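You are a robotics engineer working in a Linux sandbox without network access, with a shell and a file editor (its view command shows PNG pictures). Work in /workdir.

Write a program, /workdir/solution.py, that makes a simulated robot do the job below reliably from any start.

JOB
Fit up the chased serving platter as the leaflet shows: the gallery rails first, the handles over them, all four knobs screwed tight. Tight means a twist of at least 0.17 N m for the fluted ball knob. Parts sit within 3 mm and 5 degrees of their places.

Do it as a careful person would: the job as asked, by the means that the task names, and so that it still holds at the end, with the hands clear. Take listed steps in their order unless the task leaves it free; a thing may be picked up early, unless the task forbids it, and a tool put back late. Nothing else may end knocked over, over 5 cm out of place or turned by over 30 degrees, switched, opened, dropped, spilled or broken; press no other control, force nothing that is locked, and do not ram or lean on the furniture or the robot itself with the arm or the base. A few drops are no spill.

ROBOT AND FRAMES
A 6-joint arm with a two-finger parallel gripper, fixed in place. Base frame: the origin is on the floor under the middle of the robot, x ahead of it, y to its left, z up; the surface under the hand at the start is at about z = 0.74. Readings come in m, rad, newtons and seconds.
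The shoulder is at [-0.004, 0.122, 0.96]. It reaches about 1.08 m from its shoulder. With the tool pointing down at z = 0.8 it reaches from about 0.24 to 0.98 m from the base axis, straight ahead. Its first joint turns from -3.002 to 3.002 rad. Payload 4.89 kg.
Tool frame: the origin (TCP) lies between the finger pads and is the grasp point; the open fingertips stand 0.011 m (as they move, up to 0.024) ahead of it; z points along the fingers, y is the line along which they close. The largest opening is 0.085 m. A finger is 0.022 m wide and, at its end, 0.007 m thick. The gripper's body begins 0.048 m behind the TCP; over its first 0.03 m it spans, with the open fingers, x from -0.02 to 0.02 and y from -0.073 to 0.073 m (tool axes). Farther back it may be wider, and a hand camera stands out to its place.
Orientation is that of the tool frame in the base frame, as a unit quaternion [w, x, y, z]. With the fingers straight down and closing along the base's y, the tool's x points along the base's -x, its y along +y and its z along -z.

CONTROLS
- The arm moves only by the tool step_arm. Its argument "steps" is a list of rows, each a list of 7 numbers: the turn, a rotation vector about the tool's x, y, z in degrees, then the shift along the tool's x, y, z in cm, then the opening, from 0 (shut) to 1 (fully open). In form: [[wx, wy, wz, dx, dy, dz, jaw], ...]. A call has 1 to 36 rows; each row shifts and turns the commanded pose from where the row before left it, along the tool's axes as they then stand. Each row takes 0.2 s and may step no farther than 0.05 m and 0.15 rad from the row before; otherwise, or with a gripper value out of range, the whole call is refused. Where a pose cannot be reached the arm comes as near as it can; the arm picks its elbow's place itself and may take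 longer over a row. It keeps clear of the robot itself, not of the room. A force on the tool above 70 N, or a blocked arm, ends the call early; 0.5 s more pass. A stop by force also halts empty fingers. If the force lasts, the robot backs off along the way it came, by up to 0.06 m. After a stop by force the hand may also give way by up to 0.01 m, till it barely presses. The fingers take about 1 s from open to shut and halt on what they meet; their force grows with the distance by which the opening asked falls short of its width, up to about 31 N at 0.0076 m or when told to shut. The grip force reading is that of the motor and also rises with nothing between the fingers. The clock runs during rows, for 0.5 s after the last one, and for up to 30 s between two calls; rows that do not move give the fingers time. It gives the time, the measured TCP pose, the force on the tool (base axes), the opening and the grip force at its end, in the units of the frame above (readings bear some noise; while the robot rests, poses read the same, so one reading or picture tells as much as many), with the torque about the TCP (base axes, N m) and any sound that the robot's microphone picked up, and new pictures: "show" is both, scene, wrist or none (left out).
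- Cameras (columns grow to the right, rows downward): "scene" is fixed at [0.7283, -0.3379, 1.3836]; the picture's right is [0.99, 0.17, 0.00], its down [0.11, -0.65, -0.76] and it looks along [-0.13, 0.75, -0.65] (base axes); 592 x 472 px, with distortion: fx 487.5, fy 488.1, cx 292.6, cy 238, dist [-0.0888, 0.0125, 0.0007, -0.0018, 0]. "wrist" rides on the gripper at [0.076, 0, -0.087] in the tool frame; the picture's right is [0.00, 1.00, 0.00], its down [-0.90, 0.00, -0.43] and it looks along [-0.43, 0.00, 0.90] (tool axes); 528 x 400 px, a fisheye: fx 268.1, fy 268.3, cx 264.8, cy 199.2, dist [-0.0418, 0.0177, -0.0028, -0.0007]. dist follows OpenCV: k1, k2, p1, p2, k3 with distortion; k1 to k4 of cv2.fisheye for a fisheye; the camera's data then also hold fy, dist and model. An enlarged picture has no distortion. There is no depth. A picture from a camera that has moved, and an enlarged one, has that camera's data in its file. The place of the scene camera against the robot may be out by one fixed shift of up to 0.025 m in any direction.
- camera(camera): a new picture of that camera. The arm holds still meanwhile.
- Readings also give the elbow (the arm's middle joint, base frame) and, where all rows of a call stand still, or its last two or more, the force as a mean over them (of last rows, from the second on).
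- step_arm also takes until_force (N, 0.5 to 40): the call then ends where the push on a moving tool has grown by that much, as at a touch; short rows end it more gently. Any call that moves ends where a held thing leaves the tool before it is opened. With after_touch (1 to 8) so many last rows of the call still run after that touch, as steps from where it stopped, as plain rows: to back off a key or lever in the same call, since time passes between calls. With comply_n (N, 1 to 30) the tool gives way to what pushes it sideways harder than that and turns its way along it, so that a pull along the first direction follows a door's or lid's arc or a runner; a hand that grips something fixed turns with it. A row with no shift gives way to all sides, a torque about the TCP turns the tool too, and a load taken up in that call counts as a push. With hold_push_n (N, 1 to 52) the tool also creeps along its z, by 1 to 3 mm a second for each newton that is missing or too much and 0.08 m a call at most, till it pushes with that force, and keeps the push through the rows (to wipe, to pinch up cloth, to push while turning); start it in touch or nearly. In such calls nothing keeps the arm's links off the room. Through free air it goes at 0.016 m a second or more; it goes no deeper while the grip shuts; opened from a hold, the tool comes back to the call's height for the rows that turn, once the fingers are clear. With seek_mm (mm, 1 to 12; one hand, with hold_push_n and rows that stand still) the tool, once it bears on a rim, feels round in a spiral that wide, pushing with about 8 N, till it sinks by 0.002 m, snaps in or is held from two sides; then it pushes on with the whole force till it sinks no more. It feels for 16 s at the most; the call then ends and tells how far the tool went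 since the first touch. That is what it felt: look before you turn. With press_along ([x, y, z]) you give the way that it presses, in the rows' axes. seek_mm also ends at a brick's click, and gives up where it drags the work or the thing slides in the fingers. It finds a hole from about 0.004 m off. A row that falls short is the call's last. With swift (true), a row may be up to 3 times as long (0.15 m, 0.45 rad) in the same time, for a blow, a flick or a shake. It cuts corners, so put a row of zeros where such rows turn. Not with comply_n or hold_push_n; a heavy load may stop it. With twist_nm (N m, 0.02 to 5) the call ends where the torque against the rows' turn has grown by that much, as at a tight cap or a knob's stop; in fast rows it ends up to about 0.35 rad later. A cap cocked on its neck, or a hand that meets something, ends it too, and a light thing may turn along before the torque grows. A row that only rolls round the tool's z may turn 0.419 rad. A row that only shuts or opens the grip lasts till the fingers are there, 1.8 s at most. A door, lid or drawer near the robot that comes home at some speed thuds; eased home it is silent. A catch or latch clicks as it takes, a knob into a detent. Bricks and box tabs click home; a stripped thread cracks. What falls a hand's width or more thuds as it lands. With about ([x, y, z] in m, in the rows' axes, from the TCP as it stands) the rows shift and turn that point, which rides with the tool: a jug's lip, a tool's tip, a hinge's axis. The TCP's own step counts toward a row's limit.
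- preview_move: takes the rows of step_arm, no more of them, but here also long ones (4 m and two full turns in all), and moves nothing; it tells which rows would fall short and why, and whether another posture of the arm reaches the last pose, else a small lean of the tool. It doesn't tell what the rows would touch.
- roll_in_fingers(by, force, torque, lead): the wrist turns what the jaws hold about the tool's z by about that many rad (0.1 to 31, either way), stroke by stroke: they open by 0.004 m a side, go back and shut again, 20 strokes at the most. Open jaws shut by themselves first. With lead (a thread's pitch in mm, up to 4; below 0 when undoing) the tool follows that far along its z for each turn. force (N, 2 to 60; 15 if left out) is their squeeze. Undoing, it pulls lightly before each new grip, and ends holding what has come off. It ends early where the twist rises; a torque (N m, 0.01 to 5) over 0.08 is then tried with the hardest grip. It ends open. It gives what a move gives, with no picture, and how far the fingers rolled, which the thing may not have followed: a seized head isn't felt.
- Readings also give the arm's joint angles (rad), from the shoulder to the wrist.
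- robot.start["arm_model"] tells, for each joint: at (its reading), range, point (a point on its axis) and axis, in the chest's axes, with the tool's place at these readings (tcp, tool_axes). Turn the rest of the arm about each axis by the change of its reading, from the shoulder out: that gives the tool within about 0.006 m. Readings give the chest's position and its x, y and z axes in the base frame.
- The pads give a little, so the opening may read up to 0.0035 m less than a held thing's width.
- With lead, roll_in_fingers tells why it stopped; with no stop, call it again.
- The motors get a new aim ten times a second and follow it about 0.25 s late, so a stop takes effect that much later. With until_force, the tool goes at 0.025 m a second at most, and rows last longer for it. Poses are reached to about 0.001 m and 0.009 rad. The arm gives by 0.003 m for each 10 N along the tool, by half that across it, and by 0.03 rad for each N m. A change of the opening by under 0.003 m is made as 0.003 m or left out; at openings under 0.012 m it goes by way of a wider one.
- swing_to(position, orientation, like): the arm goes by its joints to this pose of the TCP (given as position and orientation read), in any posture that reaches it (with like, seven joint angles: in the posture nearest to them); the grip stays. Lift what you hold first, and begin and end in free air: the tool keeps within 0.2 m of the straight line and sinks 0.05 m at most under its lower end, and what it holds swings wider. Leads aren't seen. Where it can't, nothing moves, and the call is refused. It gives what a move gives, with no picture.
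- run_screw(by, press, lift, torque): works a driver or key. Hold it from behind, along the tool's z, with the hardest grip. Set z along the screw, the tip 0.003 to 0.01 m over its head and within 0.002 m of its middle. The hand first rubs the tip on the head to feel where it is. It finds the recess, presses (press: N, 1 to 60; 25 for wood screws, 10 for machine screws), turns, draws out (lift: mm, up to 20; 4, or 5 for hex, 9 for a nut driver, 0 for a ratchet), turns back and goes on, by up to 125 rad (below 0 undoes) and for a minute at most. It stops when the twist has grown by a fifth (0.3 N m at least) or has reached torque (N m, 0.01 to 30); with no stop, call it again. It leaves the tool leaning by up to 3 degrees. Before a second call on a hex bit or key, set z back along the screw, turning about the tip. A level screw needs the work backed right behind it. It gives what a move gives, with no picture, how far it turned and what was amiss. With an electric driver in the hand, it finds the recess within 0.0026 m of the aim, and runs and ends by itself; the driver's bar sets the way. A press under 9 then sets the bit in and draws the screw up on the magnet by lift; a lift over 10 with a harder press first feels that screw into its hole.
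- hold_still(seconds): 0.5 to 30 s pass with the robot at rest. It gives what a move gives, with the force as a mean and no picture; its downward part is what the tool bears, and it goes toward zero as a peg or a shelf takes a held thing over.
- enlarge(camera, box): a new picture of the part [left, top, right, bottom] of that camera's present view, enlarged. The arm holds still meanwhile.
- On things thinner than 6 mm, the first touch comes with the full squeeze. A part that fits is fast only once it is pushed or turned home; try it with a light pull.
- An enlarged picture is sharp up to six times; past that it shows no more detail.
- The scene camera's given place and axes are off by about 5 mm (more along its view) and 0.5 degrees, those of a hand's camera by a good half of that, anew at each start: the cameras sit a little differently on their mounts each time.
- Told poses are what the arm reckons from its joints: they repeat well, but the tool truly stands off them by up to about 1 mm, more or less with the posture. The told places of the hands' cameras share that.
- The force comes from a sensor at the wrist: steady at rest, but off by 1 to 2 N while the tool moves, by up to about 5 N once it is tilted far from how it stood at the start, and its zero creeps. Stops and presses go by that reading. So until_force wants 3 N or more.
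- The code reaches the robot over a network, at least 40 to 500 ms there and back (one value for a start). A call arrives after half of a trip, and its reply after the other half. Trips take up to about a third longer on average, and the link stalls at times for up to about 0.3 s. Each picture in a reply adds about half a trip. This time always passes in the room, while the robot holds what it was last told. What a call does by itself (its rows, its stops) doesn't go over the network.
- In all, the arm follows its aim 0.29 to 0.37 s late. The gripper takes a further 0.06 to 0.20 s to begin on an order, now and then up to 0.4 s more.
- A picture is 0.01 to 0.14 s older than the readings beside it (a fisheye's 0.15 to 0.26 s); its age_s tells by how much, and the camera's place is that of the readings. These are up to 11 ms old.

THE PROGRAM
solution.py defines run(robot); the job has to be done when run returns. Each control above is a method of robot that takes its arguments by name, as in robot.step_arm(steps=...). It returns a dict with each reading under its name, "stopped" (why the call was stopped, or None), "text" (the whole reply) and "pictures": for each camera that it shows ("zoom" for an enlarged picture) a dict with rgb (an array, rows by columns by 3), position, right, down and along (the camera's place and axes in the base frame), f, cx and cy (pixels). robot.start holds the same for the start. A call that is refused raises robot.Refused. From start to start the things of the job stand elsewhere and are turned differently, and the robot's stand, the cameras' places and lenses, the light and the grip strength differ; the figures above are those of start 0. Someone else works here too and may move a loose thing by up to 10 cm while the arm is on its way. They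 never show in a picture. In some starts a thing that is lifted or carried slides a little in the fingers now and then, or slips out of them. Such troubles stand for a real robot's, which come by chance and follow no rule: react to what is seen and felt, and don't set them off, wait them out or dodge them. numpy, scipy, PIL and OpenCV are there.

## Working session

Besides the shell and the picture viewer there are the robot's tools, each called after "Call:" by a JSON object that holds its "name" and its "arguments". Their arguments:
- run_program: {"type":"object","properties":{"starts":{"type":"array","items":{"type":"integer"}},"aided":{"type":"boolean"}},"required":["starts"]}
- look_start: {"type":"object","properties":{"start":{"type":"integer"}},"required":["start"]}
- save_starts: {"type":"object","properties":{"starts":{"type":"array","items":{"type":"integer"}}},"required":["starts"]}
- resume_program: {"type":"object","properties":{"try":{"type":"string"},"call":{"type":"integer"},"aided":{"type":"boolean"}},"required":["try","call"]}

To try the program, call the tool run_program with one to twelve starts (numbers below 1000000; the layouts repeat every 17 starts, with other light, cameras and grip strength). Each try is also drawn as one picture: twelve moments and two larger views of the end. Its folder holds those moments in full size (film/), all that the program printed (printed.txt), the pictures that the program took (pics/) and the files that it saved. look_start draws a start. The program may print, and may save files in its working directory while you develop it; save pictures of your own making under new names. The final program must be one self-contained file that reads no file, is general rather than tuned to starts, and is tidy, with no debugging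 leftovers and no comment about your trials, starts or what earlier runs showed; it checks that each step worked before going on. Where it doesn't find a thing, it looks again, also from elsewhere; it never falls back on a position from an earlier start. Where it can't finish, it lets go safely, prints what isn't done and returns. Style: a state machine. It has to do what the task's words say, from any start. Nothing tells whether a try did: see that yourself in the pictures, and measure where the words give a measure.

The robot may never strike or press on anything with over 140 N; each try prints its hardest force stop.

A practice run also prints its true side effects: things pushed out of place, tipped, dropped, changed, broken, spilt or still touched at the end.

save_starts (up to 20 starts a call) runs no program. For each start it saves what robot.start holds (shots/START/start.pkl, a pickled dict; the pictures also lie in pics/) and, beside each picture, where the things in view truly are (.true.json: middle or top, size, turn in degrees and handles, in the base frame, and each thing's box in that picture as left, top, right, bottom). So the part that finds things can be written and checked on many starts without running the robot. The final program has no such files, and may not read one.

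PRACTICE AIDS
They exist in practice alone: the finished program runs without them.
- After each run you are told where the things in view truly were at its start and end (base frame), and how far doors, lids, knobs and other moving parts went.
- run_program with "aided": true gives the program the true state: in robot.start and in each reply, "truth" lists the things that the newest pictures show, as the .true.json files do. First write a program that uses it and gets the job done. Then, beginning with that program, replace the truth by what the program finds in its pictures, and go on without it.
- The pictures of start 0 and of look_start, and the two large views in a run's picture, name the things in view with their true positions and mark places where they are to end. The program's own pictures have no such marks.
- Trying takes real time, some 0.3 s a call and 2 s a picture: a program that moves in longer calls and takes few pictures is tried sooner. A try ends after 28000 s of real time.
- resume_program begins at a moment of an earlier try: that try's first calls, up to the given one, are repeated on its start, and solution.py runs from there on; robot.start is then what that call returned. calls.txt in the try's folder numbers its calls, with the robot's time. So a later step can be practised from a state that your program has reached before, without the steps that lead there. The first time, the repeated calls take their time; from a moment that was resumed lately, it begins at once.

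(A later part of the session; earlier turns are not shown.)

Call:
{"name": "run_program", "arguments": {"starts": [78,95,71,74,75,77,82,69,83,84,70,68], "aided": true}}

```text
start 78: the program ran to its end; ended at 665 s after 328 calls; force stops 0; side effects: none; picture: runs/015_start78/film.png
truly, at the start (base frame, m): chased serving platter middle [0.646, 0.389, 0.77], turned 50.0 degrees; pierced gallery rail middle [0.384, 0.286, 0.749], turned -39.0 degrees; arched scroll handle middle [0.356, 0.564, 0.775], turned -43.0 degrees; pierced gallery rail middle [0.703, 0.265, 0.759], turned 47.0 degrees; arched scroll handle middle [0.735, 0.208, 0.775], turned -43.0 degrees; fluted ball knob middle [0.232, 0.602, 0.762], turned -34.0 degrees; fluted ball knob middle [0.514, 0.51, 0.762], turned -85.0 degrees; fluted ball knob middle [0.729, 0.047, 0.762], turned 88.0 degrees; fluted ball knob middle [0.669, 0.102, 0.762], turned 100.0 degrees; green felt board middle [0.545, 0.386, 0.745], turned -43.0 degrees
truly, at the end (base frame, m): chased serving platter middle [0.647, 0.39, 0.77], turned 50.0 degrees; pierced gallery rail middle [0.402, 0.518, 0.759], turned 47.0 degrees; arched scroll handle middle [0.356, 0.563, 0.775], turned -43.0 degrees; pierced gallery rail middle [0.704, 0.265, 0.759], turned 47.0 degrees; arched scroll handle middle [0.735, 0.207, 0.775], turned -43.0 degrees; fluted ball knob middle [0.232, 0.602, 0.762], turned -34.0 degrees; fluted ball knob middle [0.514, 0.51, 0.762], turned -85.0 degrees; fluted ball knob middle [0.729, 0.047, 0.762], turned 88.0 degrees; fluted ball knob middle [0.669, 0.102, 0.762], turned 100.0 degrees; green felt board middle [0.546, 0.385, 0.745], turned -43.0 degrees
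Not fitted: 2 x rail, 2 x handle, 4 x knob
Last trouble: something was not found, or did not go on

start 95: the program ran to its end; ended at 711 s after 442 calls; force stops 0; side effects: none; picture: runs/015_start95/film.png
truly, at the start (base frame, m): chased serving platter middle [0.646, 0.389, 0.77], turned 50.0 degrees; pierced gallery rail middle [0.384, 0.286, 0.749], turned -39.0 degrees; arched scroll handle middle [0.356, 0.564, 0.775], turned -43.0 degrees; pierced gallery rail middle [0.703, 0.265, 0.759], turned 47.0 degrees; arched scroll handle middle [0.735, 0.208, 0.775], turned -43.0 degrees; fluted ball knob middle [0.232, 0.602, 0.762], turned -34.0 degrees; fluted ball knob middle [0.514, 0.51, 0.762], turned -85.0 degrees; fluted ball knob middle [0.729, 0.047, 0.762], turned 88.0 degrees; fluted ball knob middle [0.669, 0.102, 0.762], turned 100.0 degrees; green felt board middle [0.545, 0.386, 0.745], turned -43.0 degrees
truly, at the end (base frame, m): chased serving platter middle [0.646, 0.389, 0.77], turned 50.0 degrees; pierced gallery rail middle [0.386, 0.532, 0.759], turned 47.0 degrees; arched scroll handle middle [0.356, 0.564, 0.775], turned -43.0 degrees; pierced gallery rail middle [0.591, 0.435, 0.768], turned 50.0 degrees; arched scroll handle middle [0.735, 0.208, 0.775], turned -43.0 degrees; fluted ball knob middle [0.232, 0.602, 0.762], turned -34.0 degrees; fluted ball knob middle [0.514, 0.51, 0.762], turned -85.0 degrees; fluted ball knob middle [0.729, 0.047, 0.762], turned 88.0 degrees; fluted ball knob middle [0.669, 0.102, 0.762], turned 100.0 degrees; green felt board middle [0.545, 0.386, 0.745], turned -43.0 degrees
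Not fitted: 1 x rail, 2 x handle, 4 x knob
Last trouble: something was not found, or did not go on

start 71: the program ran to its end; ended at 1607 s after 482 calls; force stops 0; side effects: none; picture: runs/015_start71/film.png
truly, at the start (base frame, m): chased serving platter middle [0.674, 0.364, 0.775], turned -47.0 degrees; pierced gallery rail middle [0.526, 0.492, 0.759], turned 43.0 degrees; arched scroll handle middle [0.481, 0.539, 0.775], turned -47.0 degrees; pierced gallery rail middle [0.768, 0.106, 0.759], turned -163.0 degrees; arched scroll handle middle [0.6, 0.212, 0.775], turned 74.0 degrees; fluted ball knob middle [0.303, 0.617, 0.752], turned 39.0 degrees; fluted ball knob middle [0.419, 0.625, 0.762], turned 53.0 degrees; fluted ball knob middle [0.817, -0.008, 0.762], turned 23.0 degrees; fluted ball knob middle [0.858, 0.052, 0.762], turned -103.0 degrees; green felt board middle [0.659, 0.35, 0.745], turned -47.0 degrees
truly, at the end (base frame, m): chased serving platter middle [0.673, 0.362, 0.775], turned -47.0 degrees; pierced gallery rail middle [0.622, 0.313, 0.773], turned -47.0 degrees; arched scroll handle middle [0.757, 0.274, 0.807], turned -46.0 degrees; pierced gallery rail middle [0.725, 0.412, 0.773], turned 133.0 degrees; arched scroll handle middle [0.59, 0.451, 0.807], turned 133.0 degrees; fluted ball knob middle [0.642, 0.501, 0.801], turned -61.0 degrees; fluted ball knob middle [0.537, 0.402, 0.801], turned 28.0 degrees; fluted ball knob middle [0.705, 0.224, 0.801], turned 25.0 degrees; fluted ball knob middle [0.81, 0.323, 0.801], turned -95.0 degrees; green felt board middle [0.659, 0.35, 0.745], turned -47.0 degrees
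The platter is fitted up.

start 74: the program ran to its end; ended at 1823 s after 466 calls; force stops 0; side effects: none; picture: runs/015_start74/film.png
truly, at the start (base frame, m): chased serving platter middle [0.631, 0.375, 0.77], turned -131.0 degrees; pierced gallery rail middle [0.415, 0.302, 0.759], turned -37.0 degrees; arched scroll handle middle [0.396, 0.499, 0.775], turned 53.0 degrees; pierced gallery rail middle [0.751, 0.146, 0.759], turned 47.0 degrees; arched scroll handle middle [0.833, 0.08, 0.775], turned 140.0 degrees; fluted ball knob middle [0.301, 0.422, 0.762], turned -65.0 degrees; fluted ball knob middle [0.424, 0.6, 0.762], turned 104.0 degrees; fluted ball knob middle [0.938, 0.154, 0.762], turned -92.0 degrees; fluted ball knob middle [0.748, 0.248, 0.762], turned 40.0 degrees
truly, at the end (base frame, m): chased serving platter middle [0.63, 0.374, 0.77], turned -132.0 degrees; pierced gallery rail middle [0.576, 0.421, 0.768], turned 48.0 degrees; arched scroll handle middle [0.55, 0.284, 0.807], turned 49.0 degrees; pierced gallery rail middle [0.683, 0.326, 0.768], turned 49.0 degrees; arched scroll handle middle [0.712, 0.467, 0.797], turned 49.0 degrees; fluted ball knob middle [0.496, 0.332, 0.801], turned -99.0 degrees; fluted ball knob middle [0.657, 0.514, 0.791], turned 67.0 degrees; fluted ball knob middle [0.765, 0.419, 0.791], turned -77.0 degrees; fluted ball knob middle [0.603, 0.236, 0.801], turned 24.0 degrees; green felt board middle [0.608, 0.279, 0.745], turned -43.0 degrees
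The platter is fitted up.

start 75: the program ran to its end; ended at 1918 s after 700 calls; force stops 0; side effects: none; picture: runs/015_start75/film.png
truly, at the start (base frame, m): chased serving platter middle [0.608, 0.451, 0.775], turned -104.0 degrees; pierced gallery rail middle [0.43, 0.533, 0.759], turned 49.0 degrees; arched scroll handle middle [0.381, 0.575, 0.775], turned -41.0 degrees; pierced gallery rail middle [0.725, 0.278, 0.759], turned 49.0 degrees; arched scroll handle middle [0.916, 0.23, 0.775], turned -38.0 degrees; fluted ball knob middle [0.251, 0.526, 0.762], turned -20.0 degrees; fluted ball knob middle [0.415, 0.678, 0.762], turned -118.0 degrees; fluted ball knob middle [0.792, 0.109, 0.762], turned -112.0 degrees; fluted ball knob middle [0.773, 0.246, 0.762], turned 61.0 degrees; green felt board middle [0.578, 0.405, 0.745], turned -41.0 degrees
truly, at the end (base frame, m): chased serving platter middle [0.607, 0.451, 0.775], turned -105.0 degrees; pierced gallery rail middle [0.676, 0.433, 0.773], turned 75.0 degrees; arched scroll handle middle [0.576, 0.333, 0.807], turned -105.0 degrees; pierced gallery rail middle [0.536, 0.469, 0.773], turned 75.0 degrees; arched scroll handle middle [0.637, 0.569, 0.807], turned -105.0 degrees; fluted ball knob middle [0.707, 0.551, 0.801], turned 88.0 degrees; fluted ball knob middle [0.645, 0.315, 0.801], turned -159.0 degrees; fluted ball knob middle [0.568, 0.587, 0.801], turned -84.0 degrees; fluted ball knob middle [0.506, 0.351, 0.801], turned 53.0 degrees; green felt board middle [0.577, 0.405, 0.745], turned -41.0 degrees
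Not fitted: 1 x knob
Last trouble: stopped in row 9: the held thing left the tool; the commanded pose is now the measured one

start 77: the program ran to its end; ended at 1610 s after 475 calls; force stops 0; side effects: none; picture: runs/015_start77/film.png
truly, at the start (base frame, m): chased serving platter middle [0.611, 0.495, 0.775], turned -47.0 degrees; pierced gallery rail middle [0.408, 0.583, 0.759], turned 49.0 degrees; arched scroll handle middle [0.41, 0.677, 0.775], turned 126.0 degrees; pierced gallery rail middle [0.73, 0.339, 0.759], turned 43.0 degrees; arched scroll handle middle [0.776, 0.185, 0.775], turned 26.0 degrees; fluted ball knob middle [0.427, 0.809, 0.762], turned -102.0 degrees; fluted ball knob middle [0.412, 0.754, 0.762], turned -47.0 degrees; fluted ball knob middle [0.664, 0.206, 0.762], turned 131.0 degrees; fluted ball knob middle [0.764, 0.317, 0.762], turned 69.0 degrees
truly, at the end (base frame, m): chased serving platter middle [0.61, 0.491, 0.775], turned -47.0 degrees; pierced gallery rail middle [0.558, 0.442, 0.773], turned -48.0 degrees; arched scroll handle middle [0.693, 0.402, 0.807], turned 133.0 degrees; pierced gallery rail middle [0.663, 0.54, 0.773], turned -48.0 degrees; arched scroll handle middle [0.528, 0.581, 0.807], turned 133.0 degrees; fluted ball knob middle [0.746, 0.45, 0.801], turned -174.0 degrees; fluted ball knob middle [0.64, 0.353, 0.801], turned -95.0 degrees; fluted ball knob middle [0.581, 0.63, 0.801], turned 147.0 degrees; fluted ball knob middle [0.475, 0.532, 0.801], turned 71.0 degrees; green felt board middle [0.597, 0.481, 0.745], turned -47.0 degrees; leaflet middle [0.775, 0.722, 0.873], turned -46.0 degrees
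The platter is fitted up.

start 82: the program ran to its end; ended at 1747 s after 521 calls; force stops 0; side effects: none; picture: runs/015_start82/film.png
truly, at the start (base frame, m): chased serving platter middle [0.599, 0.513, 0.775], turned -134.0 degrees; pierced gallery rail middle [0.502, 0.657, 0.759], turned 45.0 degrees; arched scroll handle middle [0.325, 0.702, 0.775], turned 177.0 degrees; pierced gallery rail middle [0.518, 0.33, 0.759], turned 125.0 degrees; arched scroll handle middle [0.873, 0.31, 0.775], turned -55.0 degrees; fluted ball knob middle [0.426, 0.805, 0.762], turned -157.0 degrees; fluted ball knob middle [0.378, 0.517, 0.762], turned -19.0 degrees; fluted ball knob middle [0.621, 0.357, 0.762], turned -178.0 degrees; fluted ball knob middle [0.827, 0.183, 0.752], turned 113.0 degrees
truly, at the end (base frame, m): chased serving platter middle [0.596, 0.511, 0.775], turned -134.0 degrees; pierced gallery rail middle [0.648, 0.462, 0.773], turned 46.0 degrees; arched scroll handle middle [0.511, 0.423, 0.807], turned 47.0 degrees; pierced gallery rail middle [0.543, 0.561, 0.773], turned -133.0 degrees; arched scroll handle middle [0.679, 0.6, 0.807], turned -133.0 degrees; fluted ball knob middle [0.459, 0.472, 0.801], turned 164.0 degrees; fluted ball knob middle [0.564, 0.373, 0.801], turned -48.0 degrees; fluted ball knob middle [0.628, 0.649, 0.801], turned -143.0 degrees; fluted ball knob middle [0.732, 0.55, 0.801], turned -179.0 degrees; green felt board middle [0.573, 0.487, 0.745], turned -48.0 degrees
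The platter is fitted up.

start 69: the program ran to its end; ended at 1654 s after 462 calls; force stops 0; side effects: none; picture: runs/015_start69/film.png
truly, at the start (base frame, m): chased serving platter middle [0.628, 0.409, 0.77], turned -145.0 degrees; pierced gallery rail middle [0.45, 0.481, 0.759], turned 43.0 degrees; arched scroll handle middle [0.405, 0.528, 0.775], turned -47.0 degrees; pierced gallery rail middle [0.7, 0.178, 0.759], turned -146.0 degrees; arched scroll handle middle [0.79, -0.006, 0.765], turned -47.0 degrees; fluted ball knob middle [0.373, 0.653, 0.762], turned -175.0 degrees; fluted ball knob middle [0.378, 0.353, 0.762], turned -150.0 degrees; fluted ball knob middle [0.845, 0.277, 0.762], turned 66.0 degrees; fluted ball knob middle [0.593, 0.156, 0.762], turned 126.0 degrees; green felt board middle [0.583, 0.338, 0.745], turned -47.0 degrees
truly, at the end (base frame, m): chased serving platter middle [0.628, 0.408, 0.77], turned -144.0 degrees; pierced gallery rail middle [0.586, 0.466, 0.768], turned 36.0 degrees; arched scroll handle middle [0.531, 0.338, 0.807], turned -144.0 degrees; pierced gallery rail middle [0.67, 0.349, 0.768], turned -144.0 degrees; arched scroll handle middle [0.729, 0.48, 0.797], turned -144.0 degrees; fluted ball knob middle [0.77, 0.421, 0.791], turned 145.0 degrees; fluted ball knob middle [0.572, 0.279, 0.801], turned 170.0 degrees; fluted ball knob middle [0.686, 0.538, 0.791], turned 59.0 degrees; fluted ball knob middle [0.488, 0.396, 0.801], turned 138.0 degrees; green felt board middle [0.583, 0.338, 0.745], turned -47.0 degrees
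The platter is fitted up.

start 83: the program ran to its end; ended at 1167 s after 485 calls; force stops 0; side effects: none; picture: runs/015_start83/film.png
truly, at the start (base frame, m): chased serving platter middle [0.664, 0.306, 0.775], turned -24.0 degrees; pierced gallery rail middle [0.481, 0.394, 0.759], turned 42.0 degrees; arched scroll handle middle [0.363, 0.469, 0.775], turned 43.0 degrees; pierced gallery rail middle [0.726, 0.095, 0.759], turned 42.0 degrees; arched scroll handle middle [0.747, -0.072, 0.775], turned 51.0 degrees; fluted ball knob middle [0.471, 0.552, 0.762], turned -67.0 degrees; fluted ball knob middle [0.423, 0.252, 0.762], turned -65.0 degrees; fluted ball knob middle [0.621, 0.05, 0.762], turned -45.0 degrees; fluted ball knob middle [0.981, -0.01, 0.752], turned 83.0 degrees; green felt board middle [0.611, 0.248, 0.745], turned -48.0 degrees
truly, at the end (base frame, m): chased serving platter middle [0.661, 0.306, 0.775], turned -24.0 degrees; pierced gallery rail middle [0.631, 0.24, 0.773], turned -25.0 degrees; arched scroll handle middle [0.772, 0.255, 0.807], turned -24.0 degrees; pierced gallery rail middle [0.691, 0.371, 0.773], turned -25.0 degrees; arched scroll handle middle [0.55, 0.356, 0.807], turned 155.0 degrees; fluted ball knob middle [0.52, 0.291, 0.801], turned -108.0 degrees; fluted ball knob middle [0.743, 0.19, 0.801], turned -91.0 degrees; fluted ball knob middle [0.693, 0.0, 0.762], turned 39.0 degrees; fluted ball knob middle [0.981, -0.01, 0.752], turned 83.0 degrees; green felt board middle [0.611, 0.248, 0.745], turned -48.0 degrees
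Not fitted: 2 x knob
Last trouble: the arm fell short of its goal

start 84: the program ran to its end; ended at 1770 s after 533 calls; force stops 0; side effects: none; picture: runs/015_start84/film.png
truly, at the start (base frame, m): chased serving platter middle [0.632, 0.519, 0.775], turned 77.0 degrees; pierced gallery rail middle [0.473, 0.6, 0.759], turned 47.0 degrees; arched scroll handle middle [0.393, 0.677, 0.775], turned 114.0 degrees; pierced gallery rail middle [0.834, 0.392, 0.759], turned -134.0 degrees; arched scroll handle middle [0.795, 0.296, 0.775], turned -43.0 degrees; fluted ball knob middle [0.32, 0.576, 0.762], turned -20.0 degrees; fluted ball knob middle [0.429, 0.812, 0.762], turned -159.0 degrees; fluted ball knob middle [0.925, 0.281, 0.762], turned -6.0 degrees; fluted ball knob middle [0.784, 0.151, 0.762], turned -138.0 degrees
truly, at the end (base frame, m): chased serving platter middle [0.63, 0.518, 0.775], turned 77.0 degrees; pierced gallery rail middle [0.701, 0.502, 0.773], turned 77.0 degrees; arched scroll handle middle [0.603, 0.4, 0.807], turned 77.0 degrees; pierced gallery rail middle [0.561, 0.535, 0.773], turned -103.0 degrees; arched scroll handle middle [0.657, 0.637, 0.807], turned -103.0 degrees; fluted ball knob middle [0.673, 0.384, 0.801], turned -70.0 degrees; fluted ball knob middle [0.533, 0.416, 0.801], turned 152.0 degrees; fluted ball knob middle [0.727, 0.621, 0.801], turned 5.0 degrees; fluted ball knob middle [0.587, 0.653, 0.801], turned -112.0 degrees; green felt board middle [0.605, 0.474, 0.745], turned -43.0 degrees
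The platter is fitted up.

start 70: the program ran to its end; ended at 1714 s after 533 calls; force stops 0; side effects: none; picture: runs/015_start70/film.png
truly, at the start (base frame, m): chased serving platter middle [0.682, 0.321, 0.77], turned -147.0 degrees; pierced gallery rail middle [0.511, 0.399, 0.759], turned 47.0 degrees; arched scroll handle middle [0.399, 0.471, 0.775], turned -49.0 degrees; pierced gallery rail middle [0.575, 0.147, 0.759], turned -41.0 degrees; arched scroll handle middle [0.953, 0.014, 0.774], turned 47.0 degrees; fluted ball knob middle [0.304, 0.401, 0.762], turned -113.0 degrees; fluted ball knob middle [0.404, 0.645, 0.752], turned -130.0 degrees; fluted ball knob middle [1.006, 0.091, 0.762], turned 71.0 degrees; fluted ball knob middle [0.959, 0.104, 0.762], turned 54.0 degrees
truly, at the end (base frame, m): chased serving platter middle [0.683, 0.321, 0.77], turned -147.0 degrees; pierced gallery rail middle [0.644, 0.382, 0.768], turned 33.0 degrees; arched scroll handle middle [0.787, 0.389, 0.797], turned -147.0 degrees; pierced gallery rail middle [0.722, 0.261, 0.768], turned 32.0 degrees; arched scroll handle middle [0.582, 0.256, 0.807], turned 33.0 degrees; fluted ball knob middle [0.62, 0.196, 0.801], turned -162.0 degrees; fluted ball knob middle [0.826, 0.327, 0.791], turned 66.0 degrees; fluted ball knob middle [0.748, 0.448, 0.791], turned 89.0 degrees; fluted ball knob middle [0.543, 0.317, 0.801], turned 59.0 degrees; green felt board middle [0.654, 0.266, 0.745], turned -43.0 degrees
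The platter is fitted up.

start 68: the program ran to its end; ended at 1758 s after 549 calls; force stops 0; side effects: none; picture: runs/015_start68/film.png
truly, at the start (base frame, m): chased serving platter middle [0.643, 0.383, 0.77], turned 36.0 degrees; pierced gallery rail middle [0.506, 0.436, 0.759], turned 43.0 degrees; arched scroll handle middle [0.462, 0.483, 0.775], turned -47.0 degrees; pierced gallery rail middle [0.63, 0.09, 0.759], turned 135.0 degrees; arched scroll handle middle [0.864, 0.148, 0.775], turned -27.0 degrees; fluted ball knob middle [0.289, 0.574, 0.752], turned 3.0 degrees; fluted ball knob middle [0.441, 0.609, 0.762], turned 59.0 degrees; fluted ball knob middle [0.769, 0.182, 0.762], turned -48.0 degrees; fluted ball knob middle [0.736, 0.113, 0.762], turned -36.0 degrees; green felt board middle [0.639, 0.293, 0.745], turned -47.0 degrees
truly, at the end (base frame, m): chased serving platter middle [0.643, 0.385, 0.77], turned 36.0 degrees; pierced gallery rail middle [0.685, 0.327, 0.768], turned 36.0 degrees; arched scroll handle middle [0.545, 0.314, 0.807], turned -144.0 degrees; pierced gallery rail middle [0.6, 0.443, 0.768], turned -144.0 degrees; arched scroll handle middle [0.742, 0.458, 0.797], turned -144.0 degrees; fluted ball knob middle [0.7, 0.515, 0.791], turned -57.0 degrees; fluted ball knob middle [0.784, 0.399, 0.791], turned 26.0 degrees; fluted ball knob middle [0.587, 0.255, 0.801], turned -48.0 degrees; fluted ball knob middle [0.503, 0.372, 0.801], turned -35.0 degrees; green felt board middle [0.639, 0.293, 0.745], turned -47.0 degrees
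The platter is fitted up.
```

```bash
cd /workdir && sed -n 1,60p runs/015_start78/trace.txt | cut -c1-230
```

```text
== BEGIN 0.0 1
== SURVEY 2.1 2
[('r', 0.74, [0.387, 0.287]), ('r', 0.63, [0.705, 0.266]), ('h', 0.68, [0.359, 0.56]), ('h', 0.65, [0.733, 0.211]), ('k', 0.82, [0.516, 0.511]), ('k', 0.8, [0.672, 0.101]), ('k', 0.79, [0.73, 0.048]), ('k', 0.7, [0.232, 0.601])]
== INSPECT 32.7 20
platter 20 20 [0.6469 0.3894 0.7948] [1.47 1.85] 50.1606 [ 2.47  1.37 -8.28]
== CHOOSE 87.6 47
== LOCATE 87.6 47
rail 4 [(0.83, 0.46), (0.76, 0.12), (0.87, 0.47), (0.76, 0.11)] [0.3834 0.2857 0.7393] [-3.47 -1.18 -2.7 ]
== GRASP 99.3 55
glimpse (0.85, [0.87, 0.32], np.float64(-1.7)) 0.0255
grip 0.0032 37.6 [-0.3, 0.7, 0.3] [-26.91   0.34  10.6 ] False 0
== PUT_DOWN 112.8 61
rest [-26.9  163.75  23.1 ] [-0.6   0.56 -0.57] 0.4296
down True [-0.77  0.38  0.1 ] [-0.9, -1.0, -0.9]
== LOCATE 134.4 68
rail 0 [None, None, None, None] [0.4091 0.5107 0.7534] [0. 0. 0.]
lying rail 4 [0.66, 0.51, 0.68, 0.52] [0.4234 0.4954 0.7594] [-0.74  0.67 -0.  ] [ 7.69 -9.17 -2.99]
== GRASP 144.3 76
grip 0.018 41.6 [-0.6, 1.1, -0.3] [ 0.18 -9.13 19.42] False 11
== PUT_DOWN 157.4 81
rest [  0.12 168.79  26.46] [-0.47  0.44 -0.76] 0.3386
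down True [-0.3466  0.6053  0.9363] [-0.5, -1.0, -0.6]
== LOCATE 175.8 88
rail 0 [None, None, None, None] [0.4095 0.5108 0.7546] [0. 0. 0.]
lying rail 4 [0.68, 0.51, 0.7, 0.51] [0.4092 0.511  0.7594] [-0.73  0.68 -0.  ] [-6.83  6.35 -4.22]
== GRASP 184.9 96
grip 0.0183 42.3 [0.0, 0.4, -0.6] [ 0.1  -9.06 20.53] False 11
== PUT_DOWN 198.2 101
rest [  0.24 168.01  27.69] [-0.47  0.44 -0.76] 0.3389
down True [ 0.8  -0.75 -0.19] [-0.4, -0.4, -0.3]
== LOCATE 216.1 108
rail 0 [None, None, None, None] [0.4107 0.5095 0.7539] [0. 0. 0.]
lying rail 4 [0.67, 0.51, 0.7, 0.51] [0.4101 0.5103 0.7596] [-0.73  0.68  0.  ] [-7.27  6.9  -3.25]
== GRASP 225.4 116
grip 0.018 42.2 [-0.5, 0.5, 0.1] [-1.06 -8.48 19.55] False 11
== PUT_DOWN 238.7 121
rest [ -0.98 168.24  25.98] [-0.47  0.44 -0.76] 0.3394
down True [0.   0.08 1.32] [-0.3, -0.6, 2.2]
== LOCATE 257.1 128
rail 0 [None, None, None, None] [0.4098 0.5103 0.7549] [0. 0. 0.]
lying rail 4 [0.68, 0.49, 0.7, 0.52] [0.4088 0.5105 0.7598] [-0.73  0.68  0.  ] [-7.68  6.27 -4.13]
== GRASP 266.3 136
grip 0.0183 42.4 [-0.7, 0.2, 0.1] [ 0.23 -9.22 19.23] False 11
== PUT_DOWN 279.5 141
rest [  0.35 168.99  26.23] [-0.47  0.44 -0.76] 0.3373
down True [-0.8569 -0.0061  1.0666] [0.4, -1.3, 1.8]
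== LOCATE 297.5 148
rail 0 [None, None, None, None] [0.409  0.5102 0.7547] [0. 0. 0.]
lying rail 4 [0.68, 0.51, 0.7, 0.52] [0.4085 0.5107 0.7597] [-0.73  0.68  0.  ] [-7.08  6.58 -3.91]
== GRASP 306.7 156
grip 0.018 41.4 [-0.2, 0.7, -0.4] [ 0.16 -8.62 19.76] False 11
== PUT_DOWN 319.9 161
rest [  0.22 168.22  26.27] [-0.47  0.44 -0.76] 0.3389
down True [-0.6326  0.7255  1.2315] [-0.4, -0.4, 0.4]
== LOCATE 338.1 168
rail 0 [None, None, None, None] [0.4093 0.5109 0.7548] [0. 0. 0.]
lying rail 4 [0.67, 0.49, 0.69, 0.52] [0.4087 0.5114 0.7594] [-0.73  0.68  0.  ] [-7.17  6.62 -4.42]
== GRASP 347.2 176
grip 0.0183 41.8 [-0.2, 0.7, 0.6] [-0.17 -8.76 19.9 ] False 11
== PUT_DOWN 360.4 181
```

```bash
cd /workdir && sed -n 6,50p runs/015_start95/trace.txt | cut -c1-200
```

```text
== CHOOSE 78.0 47
== LOCATE 78.0 47
rail 4 [(0.85, 0.62), (0.81, 0.12), (0.89, 0.58), (0.8, 0.1)] [0.3829 0.2859 0.7391] [-5.29 -1.98 -2.85]
== GRASP 87.2 55
glimpse (0.87, [0.04, 0.59], np.float64(-1.8)) 0.0255
grip 0.0031 27.0 [0.2, -0.1, 0.3] [-26.71   0.07  10.24] False 0
== PUT_DOWN 98.8 61
rest [-26.71 164.17  23.18] [-0.6   0.56 -0.57] 0.4356
down True [ 0.49 -0.43 -0.68] [3.3, 3.2, 1.9]
== LOCATE 118.9 68
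rail 0 [None, None, None, None] [0.4192 0.5111 0.7527] [0. 0. 0.]
lying rail 4 [0.68, 0.51, 0.71, 0.57] [0.433  0.4967 0.7601] [-0.74  0.67 -0.  ] [ 7.24 -8.26 -1.55]
== GRASP 127.9 76
grip 0.0184 30.8 [0.3, 0.0, -0.5] [-0.6  -9.68 19.6 ] False 11
== PUT_DOWN 139.5 81
rest [ -0.47 169.1   28.28] [-0.47  0.44 -0.76] 0.3455
down True [-0.07  0.3  -0.78] [2.7, 2.3, 2.1]
== LOCATE 157.1 88
rail 0 [None, None, None, None] [0.4188 0.5117 0.7542] [0. 0. 0.]
lying rail 4 [0.67, 0.51, 0.72, 0.49] [0.4173 0.5132 0.7583] [-0.73  0.68  0.  ] [-8.13  7.61 -4.86]
== GRASP 165.0 96
grip 0.018 30.5 [-0.3, -0.4, -0.1] [ 0.44 -8.68 20.5 ] False 11
== PUT_DOWN 176.6 101
rest [  0.45 167.77  27.  ] [-0.47  0.44 -0.76] 0.3476
down True [-0.57  0.93  0.5 ] [2.7, 2.2, 1.1]
== LOCATE 194.2 108
rail 0 [None, None, None, None] [0.4182 0.5124 0.7543] [0. 0. 0.]
lying rail 4 [0.67, 0.51, 0.72, 0.48] [0.4183 0.5125 0.7587] [-0.73  0.68  0.  ] [-6.49  6.21 -4.51]
== GRASP 202.0 116
grip 0.018 30.8 [-2.1, -1.2, 4.2] [-0.12 -8.47 20.18] False 11
== PUT_DOWN 213.4 121
rest [ -0.18 167.78  26.25] [-0.47  0.44 -0.76] 0.3482
down True [-0.23  0.49  1.45] [2.5, 2.2, -0.1]
== LOCATE 230.5 128
rail 0 [None, None, None, None] [0.4186 0.5119 0.7547] [0. 0. 0.]
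lying rail 4 [0.68, 0.51, 0.73, 0.49] [0.4185 0.5122 0.7584] [-0.73  0.68  0.  ] [-6.76  6.5  -5.32]
== GRASP 238.3 136
grip 0.018 30.5 [-0.8, -0.6, 0.1] [ 0.17 -8.87 20.97] False 11
== PUT_DOWN 250.1 141
rest [  0.17 167.61  27.45] [-0.47  0.44 -0.76] 0.348
down True [ 0.5  -0.35  0.05] [2.9, 2.2, 2.8]
== LOCATE 267.1 148
rail 0 [None, None, None, None] [0.4193 0.5111 0.7537] [0. 0. 0.]
lying rail 4 [0.68, 0.5, 0.72, 0.48] [0.419  0.5111 0.7592] [-0.73  0.68  0.  ] [-6.89  6.09 -3.52]
== GRASP 275.0 156
```

```bash
cd /workdir && grep -n -E "TROUBLE" runs/015_*/trace.txt | cut -c1-200; echo; awk '/== START_THREAD/{c++} c>=2' runs/015_start83/trace.txt | grep -v -E "^  (feel|pull)|^roll" | sed -n 1,62p | cut -c1-200
```

```text
runs/015_start68/trace.txt:12:TROUBLE the fingers missed the rail [0.4848 0.4164 0.7791]
runs/015_start75/trace.txt:46:TROUBLE stopped in row 6: the held thing left the tool; the commanded pose is now the measured one [0.8261 0.2485 0.8944]
runs/015_start75/trace.txt:167:TROUBLE the fingers missed the knob [0.7925 0.1085 0.774 ]
runs/015_start75/trace.txt:230:TROUBLE stopped in row 9: the held thing left the tool; the commanded pose is now the measured one [0.4462 0.5205 0.8683]
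runs/015_start83/trace.txt:128:TROUBLE stopped in row 5: the held thing left the tool; the commanded pose is now the measured one [0.6581 0.0794 0.8698]
runs/015_start83/trace.txt:182:TROUBLE the arm fell short of its goal [0.7258 0.0071 0.7783]
runs/015_start83/trace.txt:184:TROUBLE the arm fell short of its goal [0.7255 0.007  0.7787]
runs/015_start83/trace.txt:186:TROUBLE the arm fell short of its goal [0.7259 0.0073 0.7794]
runs/015_start83/trace.txt:188:TROUBLE the arm fell short of its goal [0.7264 0.0076 0.78  ]
runs/015_start83/trace.txt:190:TROUBLE the arm fell short of its goal [0.7266 0.0073 0.7811]
runs/015_start83/trace.txt:192:TROUBLE the arm fell short of its goal [0.7272 0.0073 0.7811]
runs/015_start83/trace.txt:194:TROUBLE the arm fell short of its goal [0.7273 0.0085 0.7821]
runs/015_start83/trace.txt:196:TROUBLE the arm fell short of its goal [0.7272 0.0086 0.7829]
runs/015_start83/trace.txt:198:TROUBLE the arm fell short of its goal [0.728  0.0088 0.7831]
runs/015_start83/trace.txt:200:TROUBLE the arm fell short of its goal [0.7285 0.0086 0.7843]
runs/015_start83/trace.txt:202:TROUBLE the arm fell short of its goal [0.729  0.0088 0.7851]
runs/015_start83/trace.txt:204:TROUBLE the arm fell short of its goal [0.7289 0.0087 0.7851]
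runs/015_start83/trace.txt:206:TROUBLE the arm fell short of its goal [0.7294 0.0088 0.786 ]
runs/015_start83/trace.txt:208:TROUBLE the arm fell short of its goal [0.7297 0.0098 0.7868]
runs/015_start83/trace.txt:210:TROUBLE the arm fell short of its goal [0.7302 0.0094 0.7877]
runs/015_start84/trace.txt:31:TROUBLE stopped in row 4: the held thing left the tool; the commanded pose is now the measured one [0.4758 0.5682 0.8748]

== START_THREAD 786.8 377
knob on (0, 0) 4.8999 [-0.02  0.43] [-0.55  0.  ] [ 0.   -0.27]
first turn 5.5028 None [3.4, -2.8, 2.3] [0.07, -0.24, 0.0]
== SCREW 817.6 395
== INSPECT 1065.7 410
platter 6 6 [0.6601 0.3057 0.799 ] [0.39 0.15] 155.394 None
on seat 2 [0.55, 0.68] [[-0.3, 0.0, -1.3]]
== CHOOSE 1075.6 422
== LOCATE 1075.6 422
knob 0.6 [ 0.7381 -0.0194  0.7618] [-0.96  0.26  0.13] [0.08 1.71 1.77]
== GRASP 1086.5 430
glimpse (0.68, [-0.71, 0.71], np.float64(0.2)) 0.0395
grip 0.0247 24.8 [-0.9, -0.6, 0.1] [-10.93  -0.45  17.07] False 11
== PUT_DOWN 1098.5 436
rest [ -89.55 -245.48   19.17] [-0.86 -0.18 -0.47] 0.303
down True [0.2245 0.0507 1.1259] [0.3, -0.6, 3.8]
TROUBLE the arm fell short of its goal [0.7258 0.0071 0.7783]
== RECOVER 1118.0 443
TROUBLE the arm fell short of its goal [0.7255 0.007  0.7787]
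== RECOVER 1121.4 446
TROUBLE the arm fell short of its goal [0.7259 0.0073 0.7794]
== RECOVER 1125.0 449
TROUBLE the arm fell short of its goal [0.7264 0.0076 0.78  ]
== RECOVER 1128.2 452
TROUBLE the arm fell short of its goal [0.7266 0.0073 0.7811]
== RECOVER 1131.6 455
TROUBLE the arm fell short of its goal [0.7272 0.0073 0.7811]
== RECOVER 1135.3 458
TROUBLE the arm fell short of its goal [0.7273 0.0085 0.7821]
== RECOVER 1138.3 461
TROUBLE the arm fell short of its goal [0.7272 0.0086 0.7829]
== RECOVER 1141.4 464
TROUBLE the arm fell short of its goal [0.728  0.0088 0.7831]
== RECOVER 1144.4 467
TROUBLE the arm fell short of its goal [0.7285 0.0086 0.7843]
== RECOVER 1147.4 470
TROUBLE the arm fell short of its goal [0.729  0.0088 0.7851]
== RECOVER 1150.4 473
TROUBLE the arm fell short of its goal [0.7289 0.0087 0.7851]
== RECOVER 1153.4 476
TROUBLE the arm fell short of its goal [0.7294 0.0088 0.786 ]
== RECOVER 1156.4 479
TROUBLE the arm fell short of its goal [0.7297 0.0098 0.7868]
== RECOVER 1159.5 482
TROUBLE the arm fell short of its goal [0.7302 0.0094 0.7877]
```

```bash
cd /workdir && python3 - <<'E'
import pickle,numpy as np
np.set_printoptions(precision=2,suppress=True,linewidth=200)
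L=pickle.load(open('runs/015_start83/log.pkl','rb'))
for i in range(436,447):
    n,k,r=L[i]
    print(i,n,{a:b for a,b in k.items() if a!='steps'},len(k.get('steps',[])),np.array(k['steps'][0]) if 'steps' in k else '',r.get('position'),r.get('ft_force'),r.get('width'),r.get('joint angles'),r.get('stopped'))
print(L[442][2]['text'][-500:])
print(L[445][2]['text'][-500:])
print(L[0][2]['arm_model'])
E
sed -n 8,20p runs/015_start68/trace.txt | cut -c1-200;  sed -n 160,172p runs/015_start75/trace.txt | cut -c1-200
```

```text
436 step_arm {} 10 [-0.   -0.    0.   -0.49  0.   -2.42  0.  ] [0.7026, 0.0021, 0.8688] [-0.3, -0.4, 0.0] 0.0247 [-0.206, 0.504, 0.0, 1.665, 2.168, 1.573, -0.405] None
437 step_arm {} 11 [0. 0. 0. 0. 0. 0. 0.] [0.7028, 0.0025, 0.8692] [0.2, -0.7, 1.5] 0.0247 [-0.105, 1.246, 0.0, 0.387, 0.572, 1.838, -0.147] None
438 step_arm {'until_force': 4} 26 [-0.    0.    0.   -0.35  0.    0.19  0.  ] [0.7023, 0.0026, 0.7703] [0.3, -0.6, 3.8] 0.0247 [-0.105, 1.326, 0.0, 0.478, 0.744, 1.838, -0.147] stopped in row 26: the force on the tool changed by as much as was asked; the commanded pose now lies on the row's line, as far along as the tool got
439 step_arm {} 1 [-0.   -0.    0.    0.    0.    0.    0.36] [0.7023, 0.0026, 0.7703] [0.0, -0.7, 2.8] 0.0312 [-0.106, 1.326, 0.0, 0.48, 0.744, 1.838, -0.147] None
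440 step_arm {} 7 [-0.   -0.    0.   -0.07  0.   -0.16  0.36] [0.7121, 0.0045, 0.7711] [-0.4, -0.8, 2.3] 0.0312 [-0.101, 1.384, 0.0, 0.36, 0.681, 1.836, -0.145] None
441 step_arm {} 1 [-0.  -0.   0.   0.   0.   0.   0.4] [0.7121, 0.0045, 0.7711] [-0.4, -0.9, 2.4] 0.0346 [-0.101, 1.384, 0.0, 0.36, 0.681, 1.836, -0.145] None
442 step_arm {} 4 [-0.   0.  -0.  -0.  -0.  -1.   0.4] [0.7258, 0.0071, 0.7783] [-0.1, -1.0, 2.5] 0.0346 [-0.098, 1.524, 0.0, 0.045, 0.511, 1.831, -0.143] None
443 step_arm {} 1 [-0.   0.   0.   0.   0.   0.   0.4] [0.7255, 0.007, 0.778] [-0.2, -0.9, 2.3] 0.0346 [-0.098, 1.525, 0.0, 0.045, 0.511, 1.831, -0.143] None
444 step_arm {} 1 [-0.    0.   -0.    0.    0.    0.    0.55] [0.7255, 0.007, 0.7787] [-0.1, -1.1, 2.1] 0.0464 [-0.098, 1.524, 0.0, 0.045, 0.51, 1.831, -0.143] None
445 step_arm {} 4 [-0.    0.    0.   -0.   -0.   -1.    0.55] [0.7255, 0.007, 0.7787] [-0.1, -0.8, 2.3] 0.0464 [-0.098, 1.524, 0.0, 0.045, 0.51, 1.831, -0.143] None
446 step_arm {} 1 [-0.    0.    0.    0.    0.    0.    0.55] [0.7255, 0.007, 0.7787] [-0.1, -1.2, 2.3] 0.0464 [-0.098, 1.524, 0.0, 0.045, 0.51, 1.831, -0.143] None
.085, 0.854, -0.051]
ft_force: [-0.1, -1.0, 2.5]
moment: [0.16, -0.38, -0.12]
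width: 0.0346
finger_force: 0.1
joint angles: [-0.098, 1.524, 0.0, 0.045, 0.511, 1.831, -0.143]
elbow: [0.483, -0.0342, 0.9799]
out of reach, approached as far as the arm can: row 2 (row 2: joint 3 at its end (1 is at the shoulder); short by 0.005 m and 0.0 rad)
joints allow a turn about the tool's z of: [3.142, -2.793]
chest position: [0.0, -0.0001, 0.96]
chest axes: [[1.0, 0.0, 0.0], [0.0, 1.0, 0.0], [0.0, 0.0, 1.0]]
 -0.085, 0.854, -0.051]
ft_force: [-0.1, -0.8, 2.3]
moment: [0.16, -0.35, -0.09]
width: 0.0464
finger_force: 0.0
joint angles: [-0.098, 1.524, 0.0, 0.045, 0.51, 1.831, -0.143]
elbow: [0.4829, -0.034, 0.98]
out of reach, approached as far as the arm can: row 1 (row 1: joint 3 at its end (1 is at the shoulder); short by 0.009 m and 0.0 rad)
joints allow a turn about the tool's z of: [3.142, -2.793]
chest position: [0.0, -0.0001, 0.96]
chest axes: [[1.0, 0.0, 0.0], [0.0, 1.0, 0.0], [0.0, 0.0, 1.0]]
{'at': [0.25045, 0.12444, 0.0, 1.5605, 1.68389, 1.57132, 0.24941], 'range': [[-2.96706, 2.96706], [-1.65806, 1.95477], [0.0, 0.0], [0.03491, 2.86234], [-1.15192, 4.76475], [-2.96706, 2.96706], [-3.05433, 3.05433]], 'point': [[0.06, 0.0, 0.0], [0.0258, 0.1337, 0.0], [0.0258, 0.1337, 0.0], [0.1094, 0.0199, 0.4217], [0.4867, 0.1164, 0.377], [0.4552, 0.2394, 0.377], [0.552, 0.2641, 0.2769]], 'axis': [[0.0, 0.0, 1.0], [-0.2479, 0.9688, 0.0], [0.0, 0.0, 0.0], [-0.2479, 0.9688, 0.0], [0.2479, -0.9688, 0.0], [-0.9688, -0.2479, 0.0012], [-0.001, -0.0008, -1.0]], 'slides': [False, False, False, False, False, False, False], 'tcp': [0.5518, 0.264, 0.1348], 'tool_axes': [[-1.0, -0.001, 0.001], [-0.001, 1.0, -0.0008], [-0.001, -0.0008, -1.0]]}
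rail 4 [(0.87, 0.02), (0.91, 0.01), (0.91, 0.01), (0.89, 0.02)] [0.5042 0.436  0.7513] [0.01 0.61 9.28]
== GRASP 92.8 55
glimpse (0.9, [-0.05, -0.59], np.float64(1.0)) 0.0264
grip 0.0 20.2 [0.7, 0.0, 0.5] [-27.82   0.96  27.58] True 0
TROUBLE the fingers missed the rail [0.4848 0.4164 0.7791]
== RECOVER 102.7 60
== SURVEY 106.9 63
[('r', 0.7, [0.506, 0.481]), ('r', 0.64, [0.63, 0.09]), ('h', 0.7, [0.46, 0.483]), ('h', 0.68, [0.863, 0.148]), ('k', 0.83, [0.734, 0.112]), ('k', 0.82, [0.766, 0.182]), ('k', 0.78, [0.438, 0.608]), (
== INSPECT 155.1 95
platter 8 8 [0.6419 0.3835 0.7957] [1.88 1.46] -143.3744 None
on seat 0 [None, None, None, None] [[-0.0, -0.0, 0.0], [0.0, 0.0, -0.0]]
== CHOOSE 195.0 107
== LOCATE 195.0 107
on seat 2 [0.64, 0.67] [[-0.1, -0.0, 0.3]]
== CHOOSE 980.5 395
== LOCATE 980.5 395
knob 0.63 [0.7917 0.1086 0.7614] [0.0382 0.0163 0.9991] [-0.16  0.14  1.43]
== GRASP 990.8 403
glimpse (0.61, [0.43, -0.04], np.float64(0.1)) 0.0403
grip 0.0 33.4 [-1.2, 1.7, 0.0] [ 0.83  0.43 24.27] True 0
TROUBLE the fingers missed the knob [0.7925 0.1085 0.774 ]
== RECOVER 1000.8 408
== SURVEY 1004.7 411
[('h', 0.54, [0.637, 0.579]), ('k', 0.84, [0.828, 0.167]), ('k', 0.82, [0.251, 0.525]), ('k', 0.51, [0.494, 0.371]), ('r', 0.45, [0.538, 0.473]), ('r', 0.44, [0.689, 0.421])]
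== INSPECT 1029.8 429
platter 6 6 [0.6068 0.4508 0.7991] [-0.   -0.27] 75.4314 None
```

View /workdir/runs/015_start83/film.png

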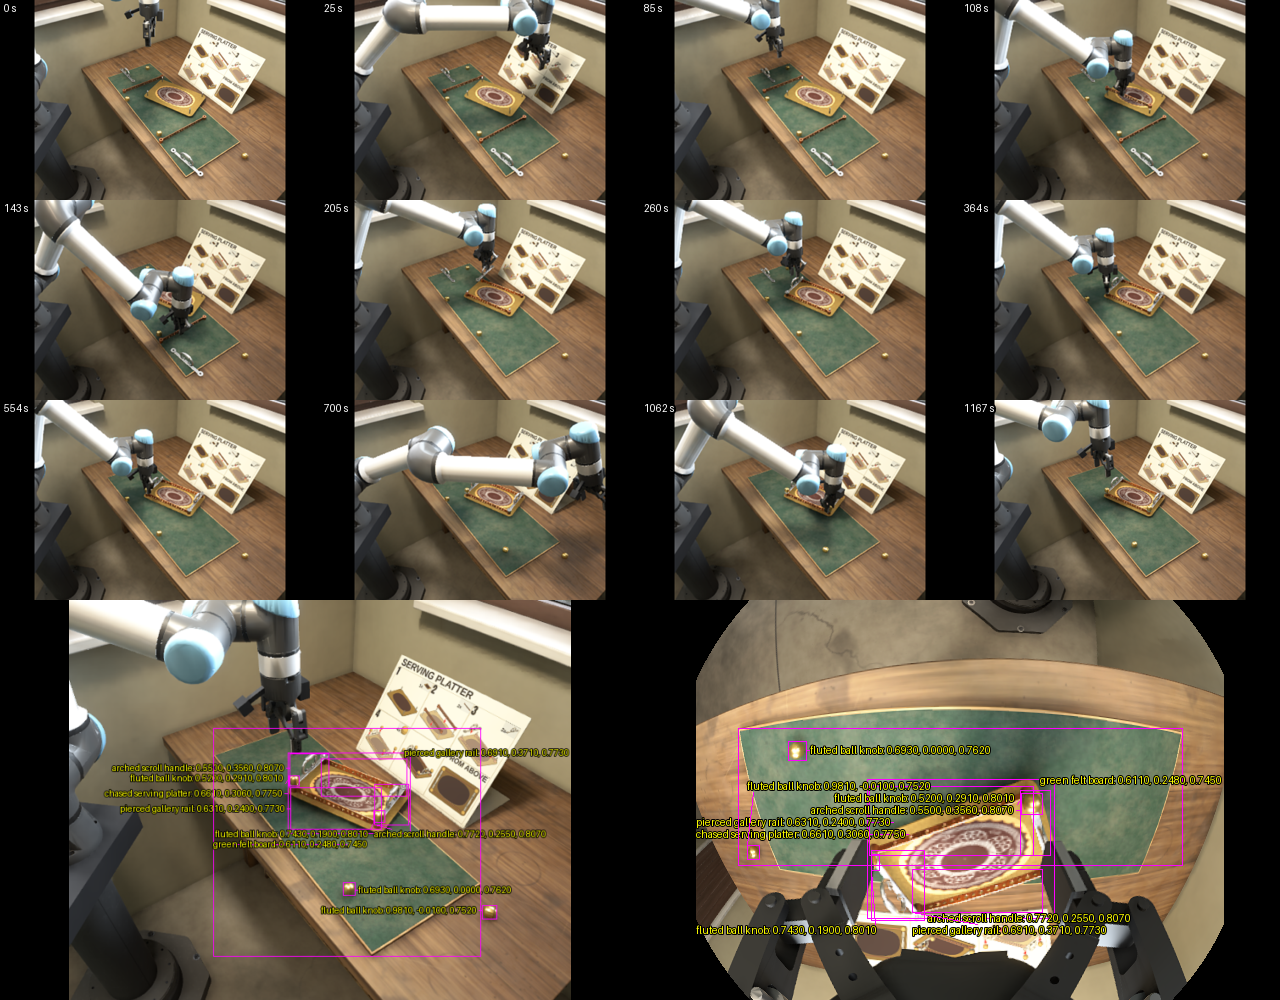

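```bash
cd /workdir && grep -h -A0 "knob on" runs/015_*/trace.txt | cut -c9-120 | awk '{printf "%s | ", $0; if (NR%2==0) print ""}'; echo; grep -c "== SCREW" runs/015_*/trace.txt | tr '\n' ' '; echo; grep -h "^roll" runs/015_*/trace.txt | grep -E "rose|hard|nothing" | awk '{print $2, $NF}' | tr '\n' ';'; echo; grep -h "^slip" runs/015_*/trace.txt | awk '{print $2,$3}' | tr '\n' ';'
```

```text
(0, 0) 4.9731 [-0.46 -0.65] [-0.08  0.  ] [0.   0.33] |  | 
(0, 0) 5.1685 [ 0.44 -0.2 ] [-0.19  0.  ] [0.   0.36] |  | 
(0, 0) 5.8499 [-0.64 -0.53] [1.03 0.  ] [0.   0.37] |  | 
(0, 0) 4.9315 [-0.16 -0.78] [-0.02  0.  ] [0.   0.47] |  | 
(0, 0) 4.8696 [ 0.44 -0.01] [1.4 0. ] [ 0.   -0.42] |  | 
(0, 0) 3.9169 [0.21 0.56] [1.44 0.  ] [ 0.   -0.17] |  | 
(0, 0) 4.9341 [0.29 0.27] [0.56 0.  ] [ 0.  -0.2] |  | 
(0, 0) 4.0371 [0.55 0.7 ] [1.2 0. ] [ 0.   -0.28] |  | 
(0, 0) 4.9746 [0.28 0.61] [0.27 0.  ] [ 0.   -0.18] |  | 
(0, 0) 5.1667 [0.34 0.99] [-0.54  0.  ] [ 0.   -0.39] |  | 
(0, 0) 5.2816 [-0.15 -0.21] [-0.85  0.  ] [ 0.   -0.34] |  | 
(0, 0) 4.0711 [-0.22  0.16] [0.43 0.  ] [ 0.   -0.41] |  | 
(0, 0) 4.3377 [0.45 0.16] [0.82 0.  ] [0.   0.01] |  | 
(0, 0) 5.5831 [ 0.35 -0.02] [0.65 0.  ] [ 0.   -0.06] |  | 
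(0, 0) 4.861 [0.11 0.39] [0.05 0.  ] [0.   0.01] |  | 
(0, 0) 5.1225 [ 0.51 -0.01] [0.83 0.  ] [0.   0.01] |  | 
(0, 0) 4.6287 [0.82 0.35] [0.47 0.  ] [0.   0.03] |  | 
(0, 0) 4.8339 [-0.11  0.28] [-0.64  0.  ] [ 0.   -0.02] |  | 
(0, 0) 3.6766 [0.11 0.22] [1.03 0.  ] [ 0.   -0.03] |  | 
(0, 0) 4.5159 [ 0.47 -0.97] [0.27 0.  ] [0.   0.09] |  | 
(0, 0) 4.4258 [0.54 0.31] [0.78 0.  ] [0.   0.44] |  | 
(0, 0) 5.6024 [0.5  0.29] [-0.83  0.  ] [0.   0.26] |  | 
(0, 0) 4.9367 [0.28 0.18] [-0.41  0.  ] [0.   0.39] |  | 
(0, 0) 6.5309 [-0.46  0.36] [-0.16  0.  ] [0.   0.41] |  | 
(0, 0) 5.1692 [ 1.37 -0.37] [2.24 0.  ] [ 0.   -0.04] |  | 
(0, 0) 4.6313 [ 1.76 -1.01] [1.56 0.  ] [ 0.  -0.2] |  | 
(0, 0) 5.1873 [ 0.65 -0.49] [1.88 0.  ] [ 0.   -0.24] |  | 
(0, 0) 6.0654 [ 0.19 -0.14] [1.24 0.  ] [ 0.   -0.06] |  | 
(0, 0) 4.6708 [ 0.56 -0.71] [1.06 0.  ] [0.   0.07] |  | 
(0, 0) 4.8494 [0.33 0.12] [0.67 0.  ] [0.   0.11] |  | 
(0, 0) 4.3147 [0.13 0.02] [-0.4  0. ] [0.   0.21] |  | 
(0, 0) 6.3074 [ 0.08 -0.49] [0.32 0.  ] [0.   0.17] |  | 
(0, 0) 3.2789 [-0.01  0.07] [0.25 0.  ] [ 0.   -0.33] |  | 
(0, 0) 4.8999 [-0.02  0.43] [-0.55  0.  ] [ 0.   -0.27] |  | 
(0, 0) 4.7558 [-0.01  0.55] [-0.06  0.  ] [ 0.   -0.22] |  | 
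(0, 0) 5.1096 [0.63 0.43] [0.85 0.  ] [ 0.   -0.29] |  | 
(0, 0) 4.8789 [-0.31  1.52] [-0.28  0.  ] [ 0.   -0.37] |  | 
(0, 0) 5.9198 [0.05 1.32] [0.51 0.  ] [ 0.   -0.34] | 
runs/015_start68/trace.txt:4 runs/015_start69/trace.txt:4 runs/015_start70/trace.txt:4 runs/015_start71/trace.txt:4 runs/015_start74/trace.txt:4 runs/015_start75/trace.txt:4 runs/015_start77/trace.txt:4 runs/015_start78/trace.txt:0 runs/015_start82/trace.txt:4 runs/015_start83/trace.txt:2 runs/015_start84/trace.txt:4 runs/015_start95/trace.txt:0 
36.1 for;36.1 for;36.2 for;35.7 for;36.1 for;35.9 for;35.3 for;35.9 for;36.0 for;35.7 for;35.9 for;35.7 for;36.1 for;35.9 for;35.7 for;36.0 for;37.0 for;53.7 for;39.0 for;35.7 for;35.7 for;35.9 for;35.9 for;36.1 for;35.9 for;35.8 for;35.9 for;35.9 for;35.7 for;35.7 for;35.8 for;35.6 for;35.8 for;35.8 for;35.7 for;35.9 for;35.9 for;35.7 for;
False 0.2028;True 24.2497;False 0.094;False 0.0095;False 0.3586;False 0.4031;False 0.3218;False 0.1793;False 0.0643;False 0.7322;False 0.2417;False 0.8169;False 0.7692;False 1.0882;False 0.3021;True 15.9962;True 15.1961;False 0.7943;False 1.0746;False 1.0464;False 1.0566;False 0.6139;False 0.769;False 0.3707;False 0.7894;False 0.6963;False 0.248;False 1.1929;False 0.797;False 0.1607;True 16.4044;False 1.5021;False 0.8998;False 1.5583;False 0.5718;True 3.0964;False 0.8977;False 0.5848;True 9.286;True 8.6884;False 0.9278;False 1.0949;False 0.0778;True 35.1291;False 1.9306;False 0.4981;False 1.1591;False 0.6565;False 1.1972;
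```

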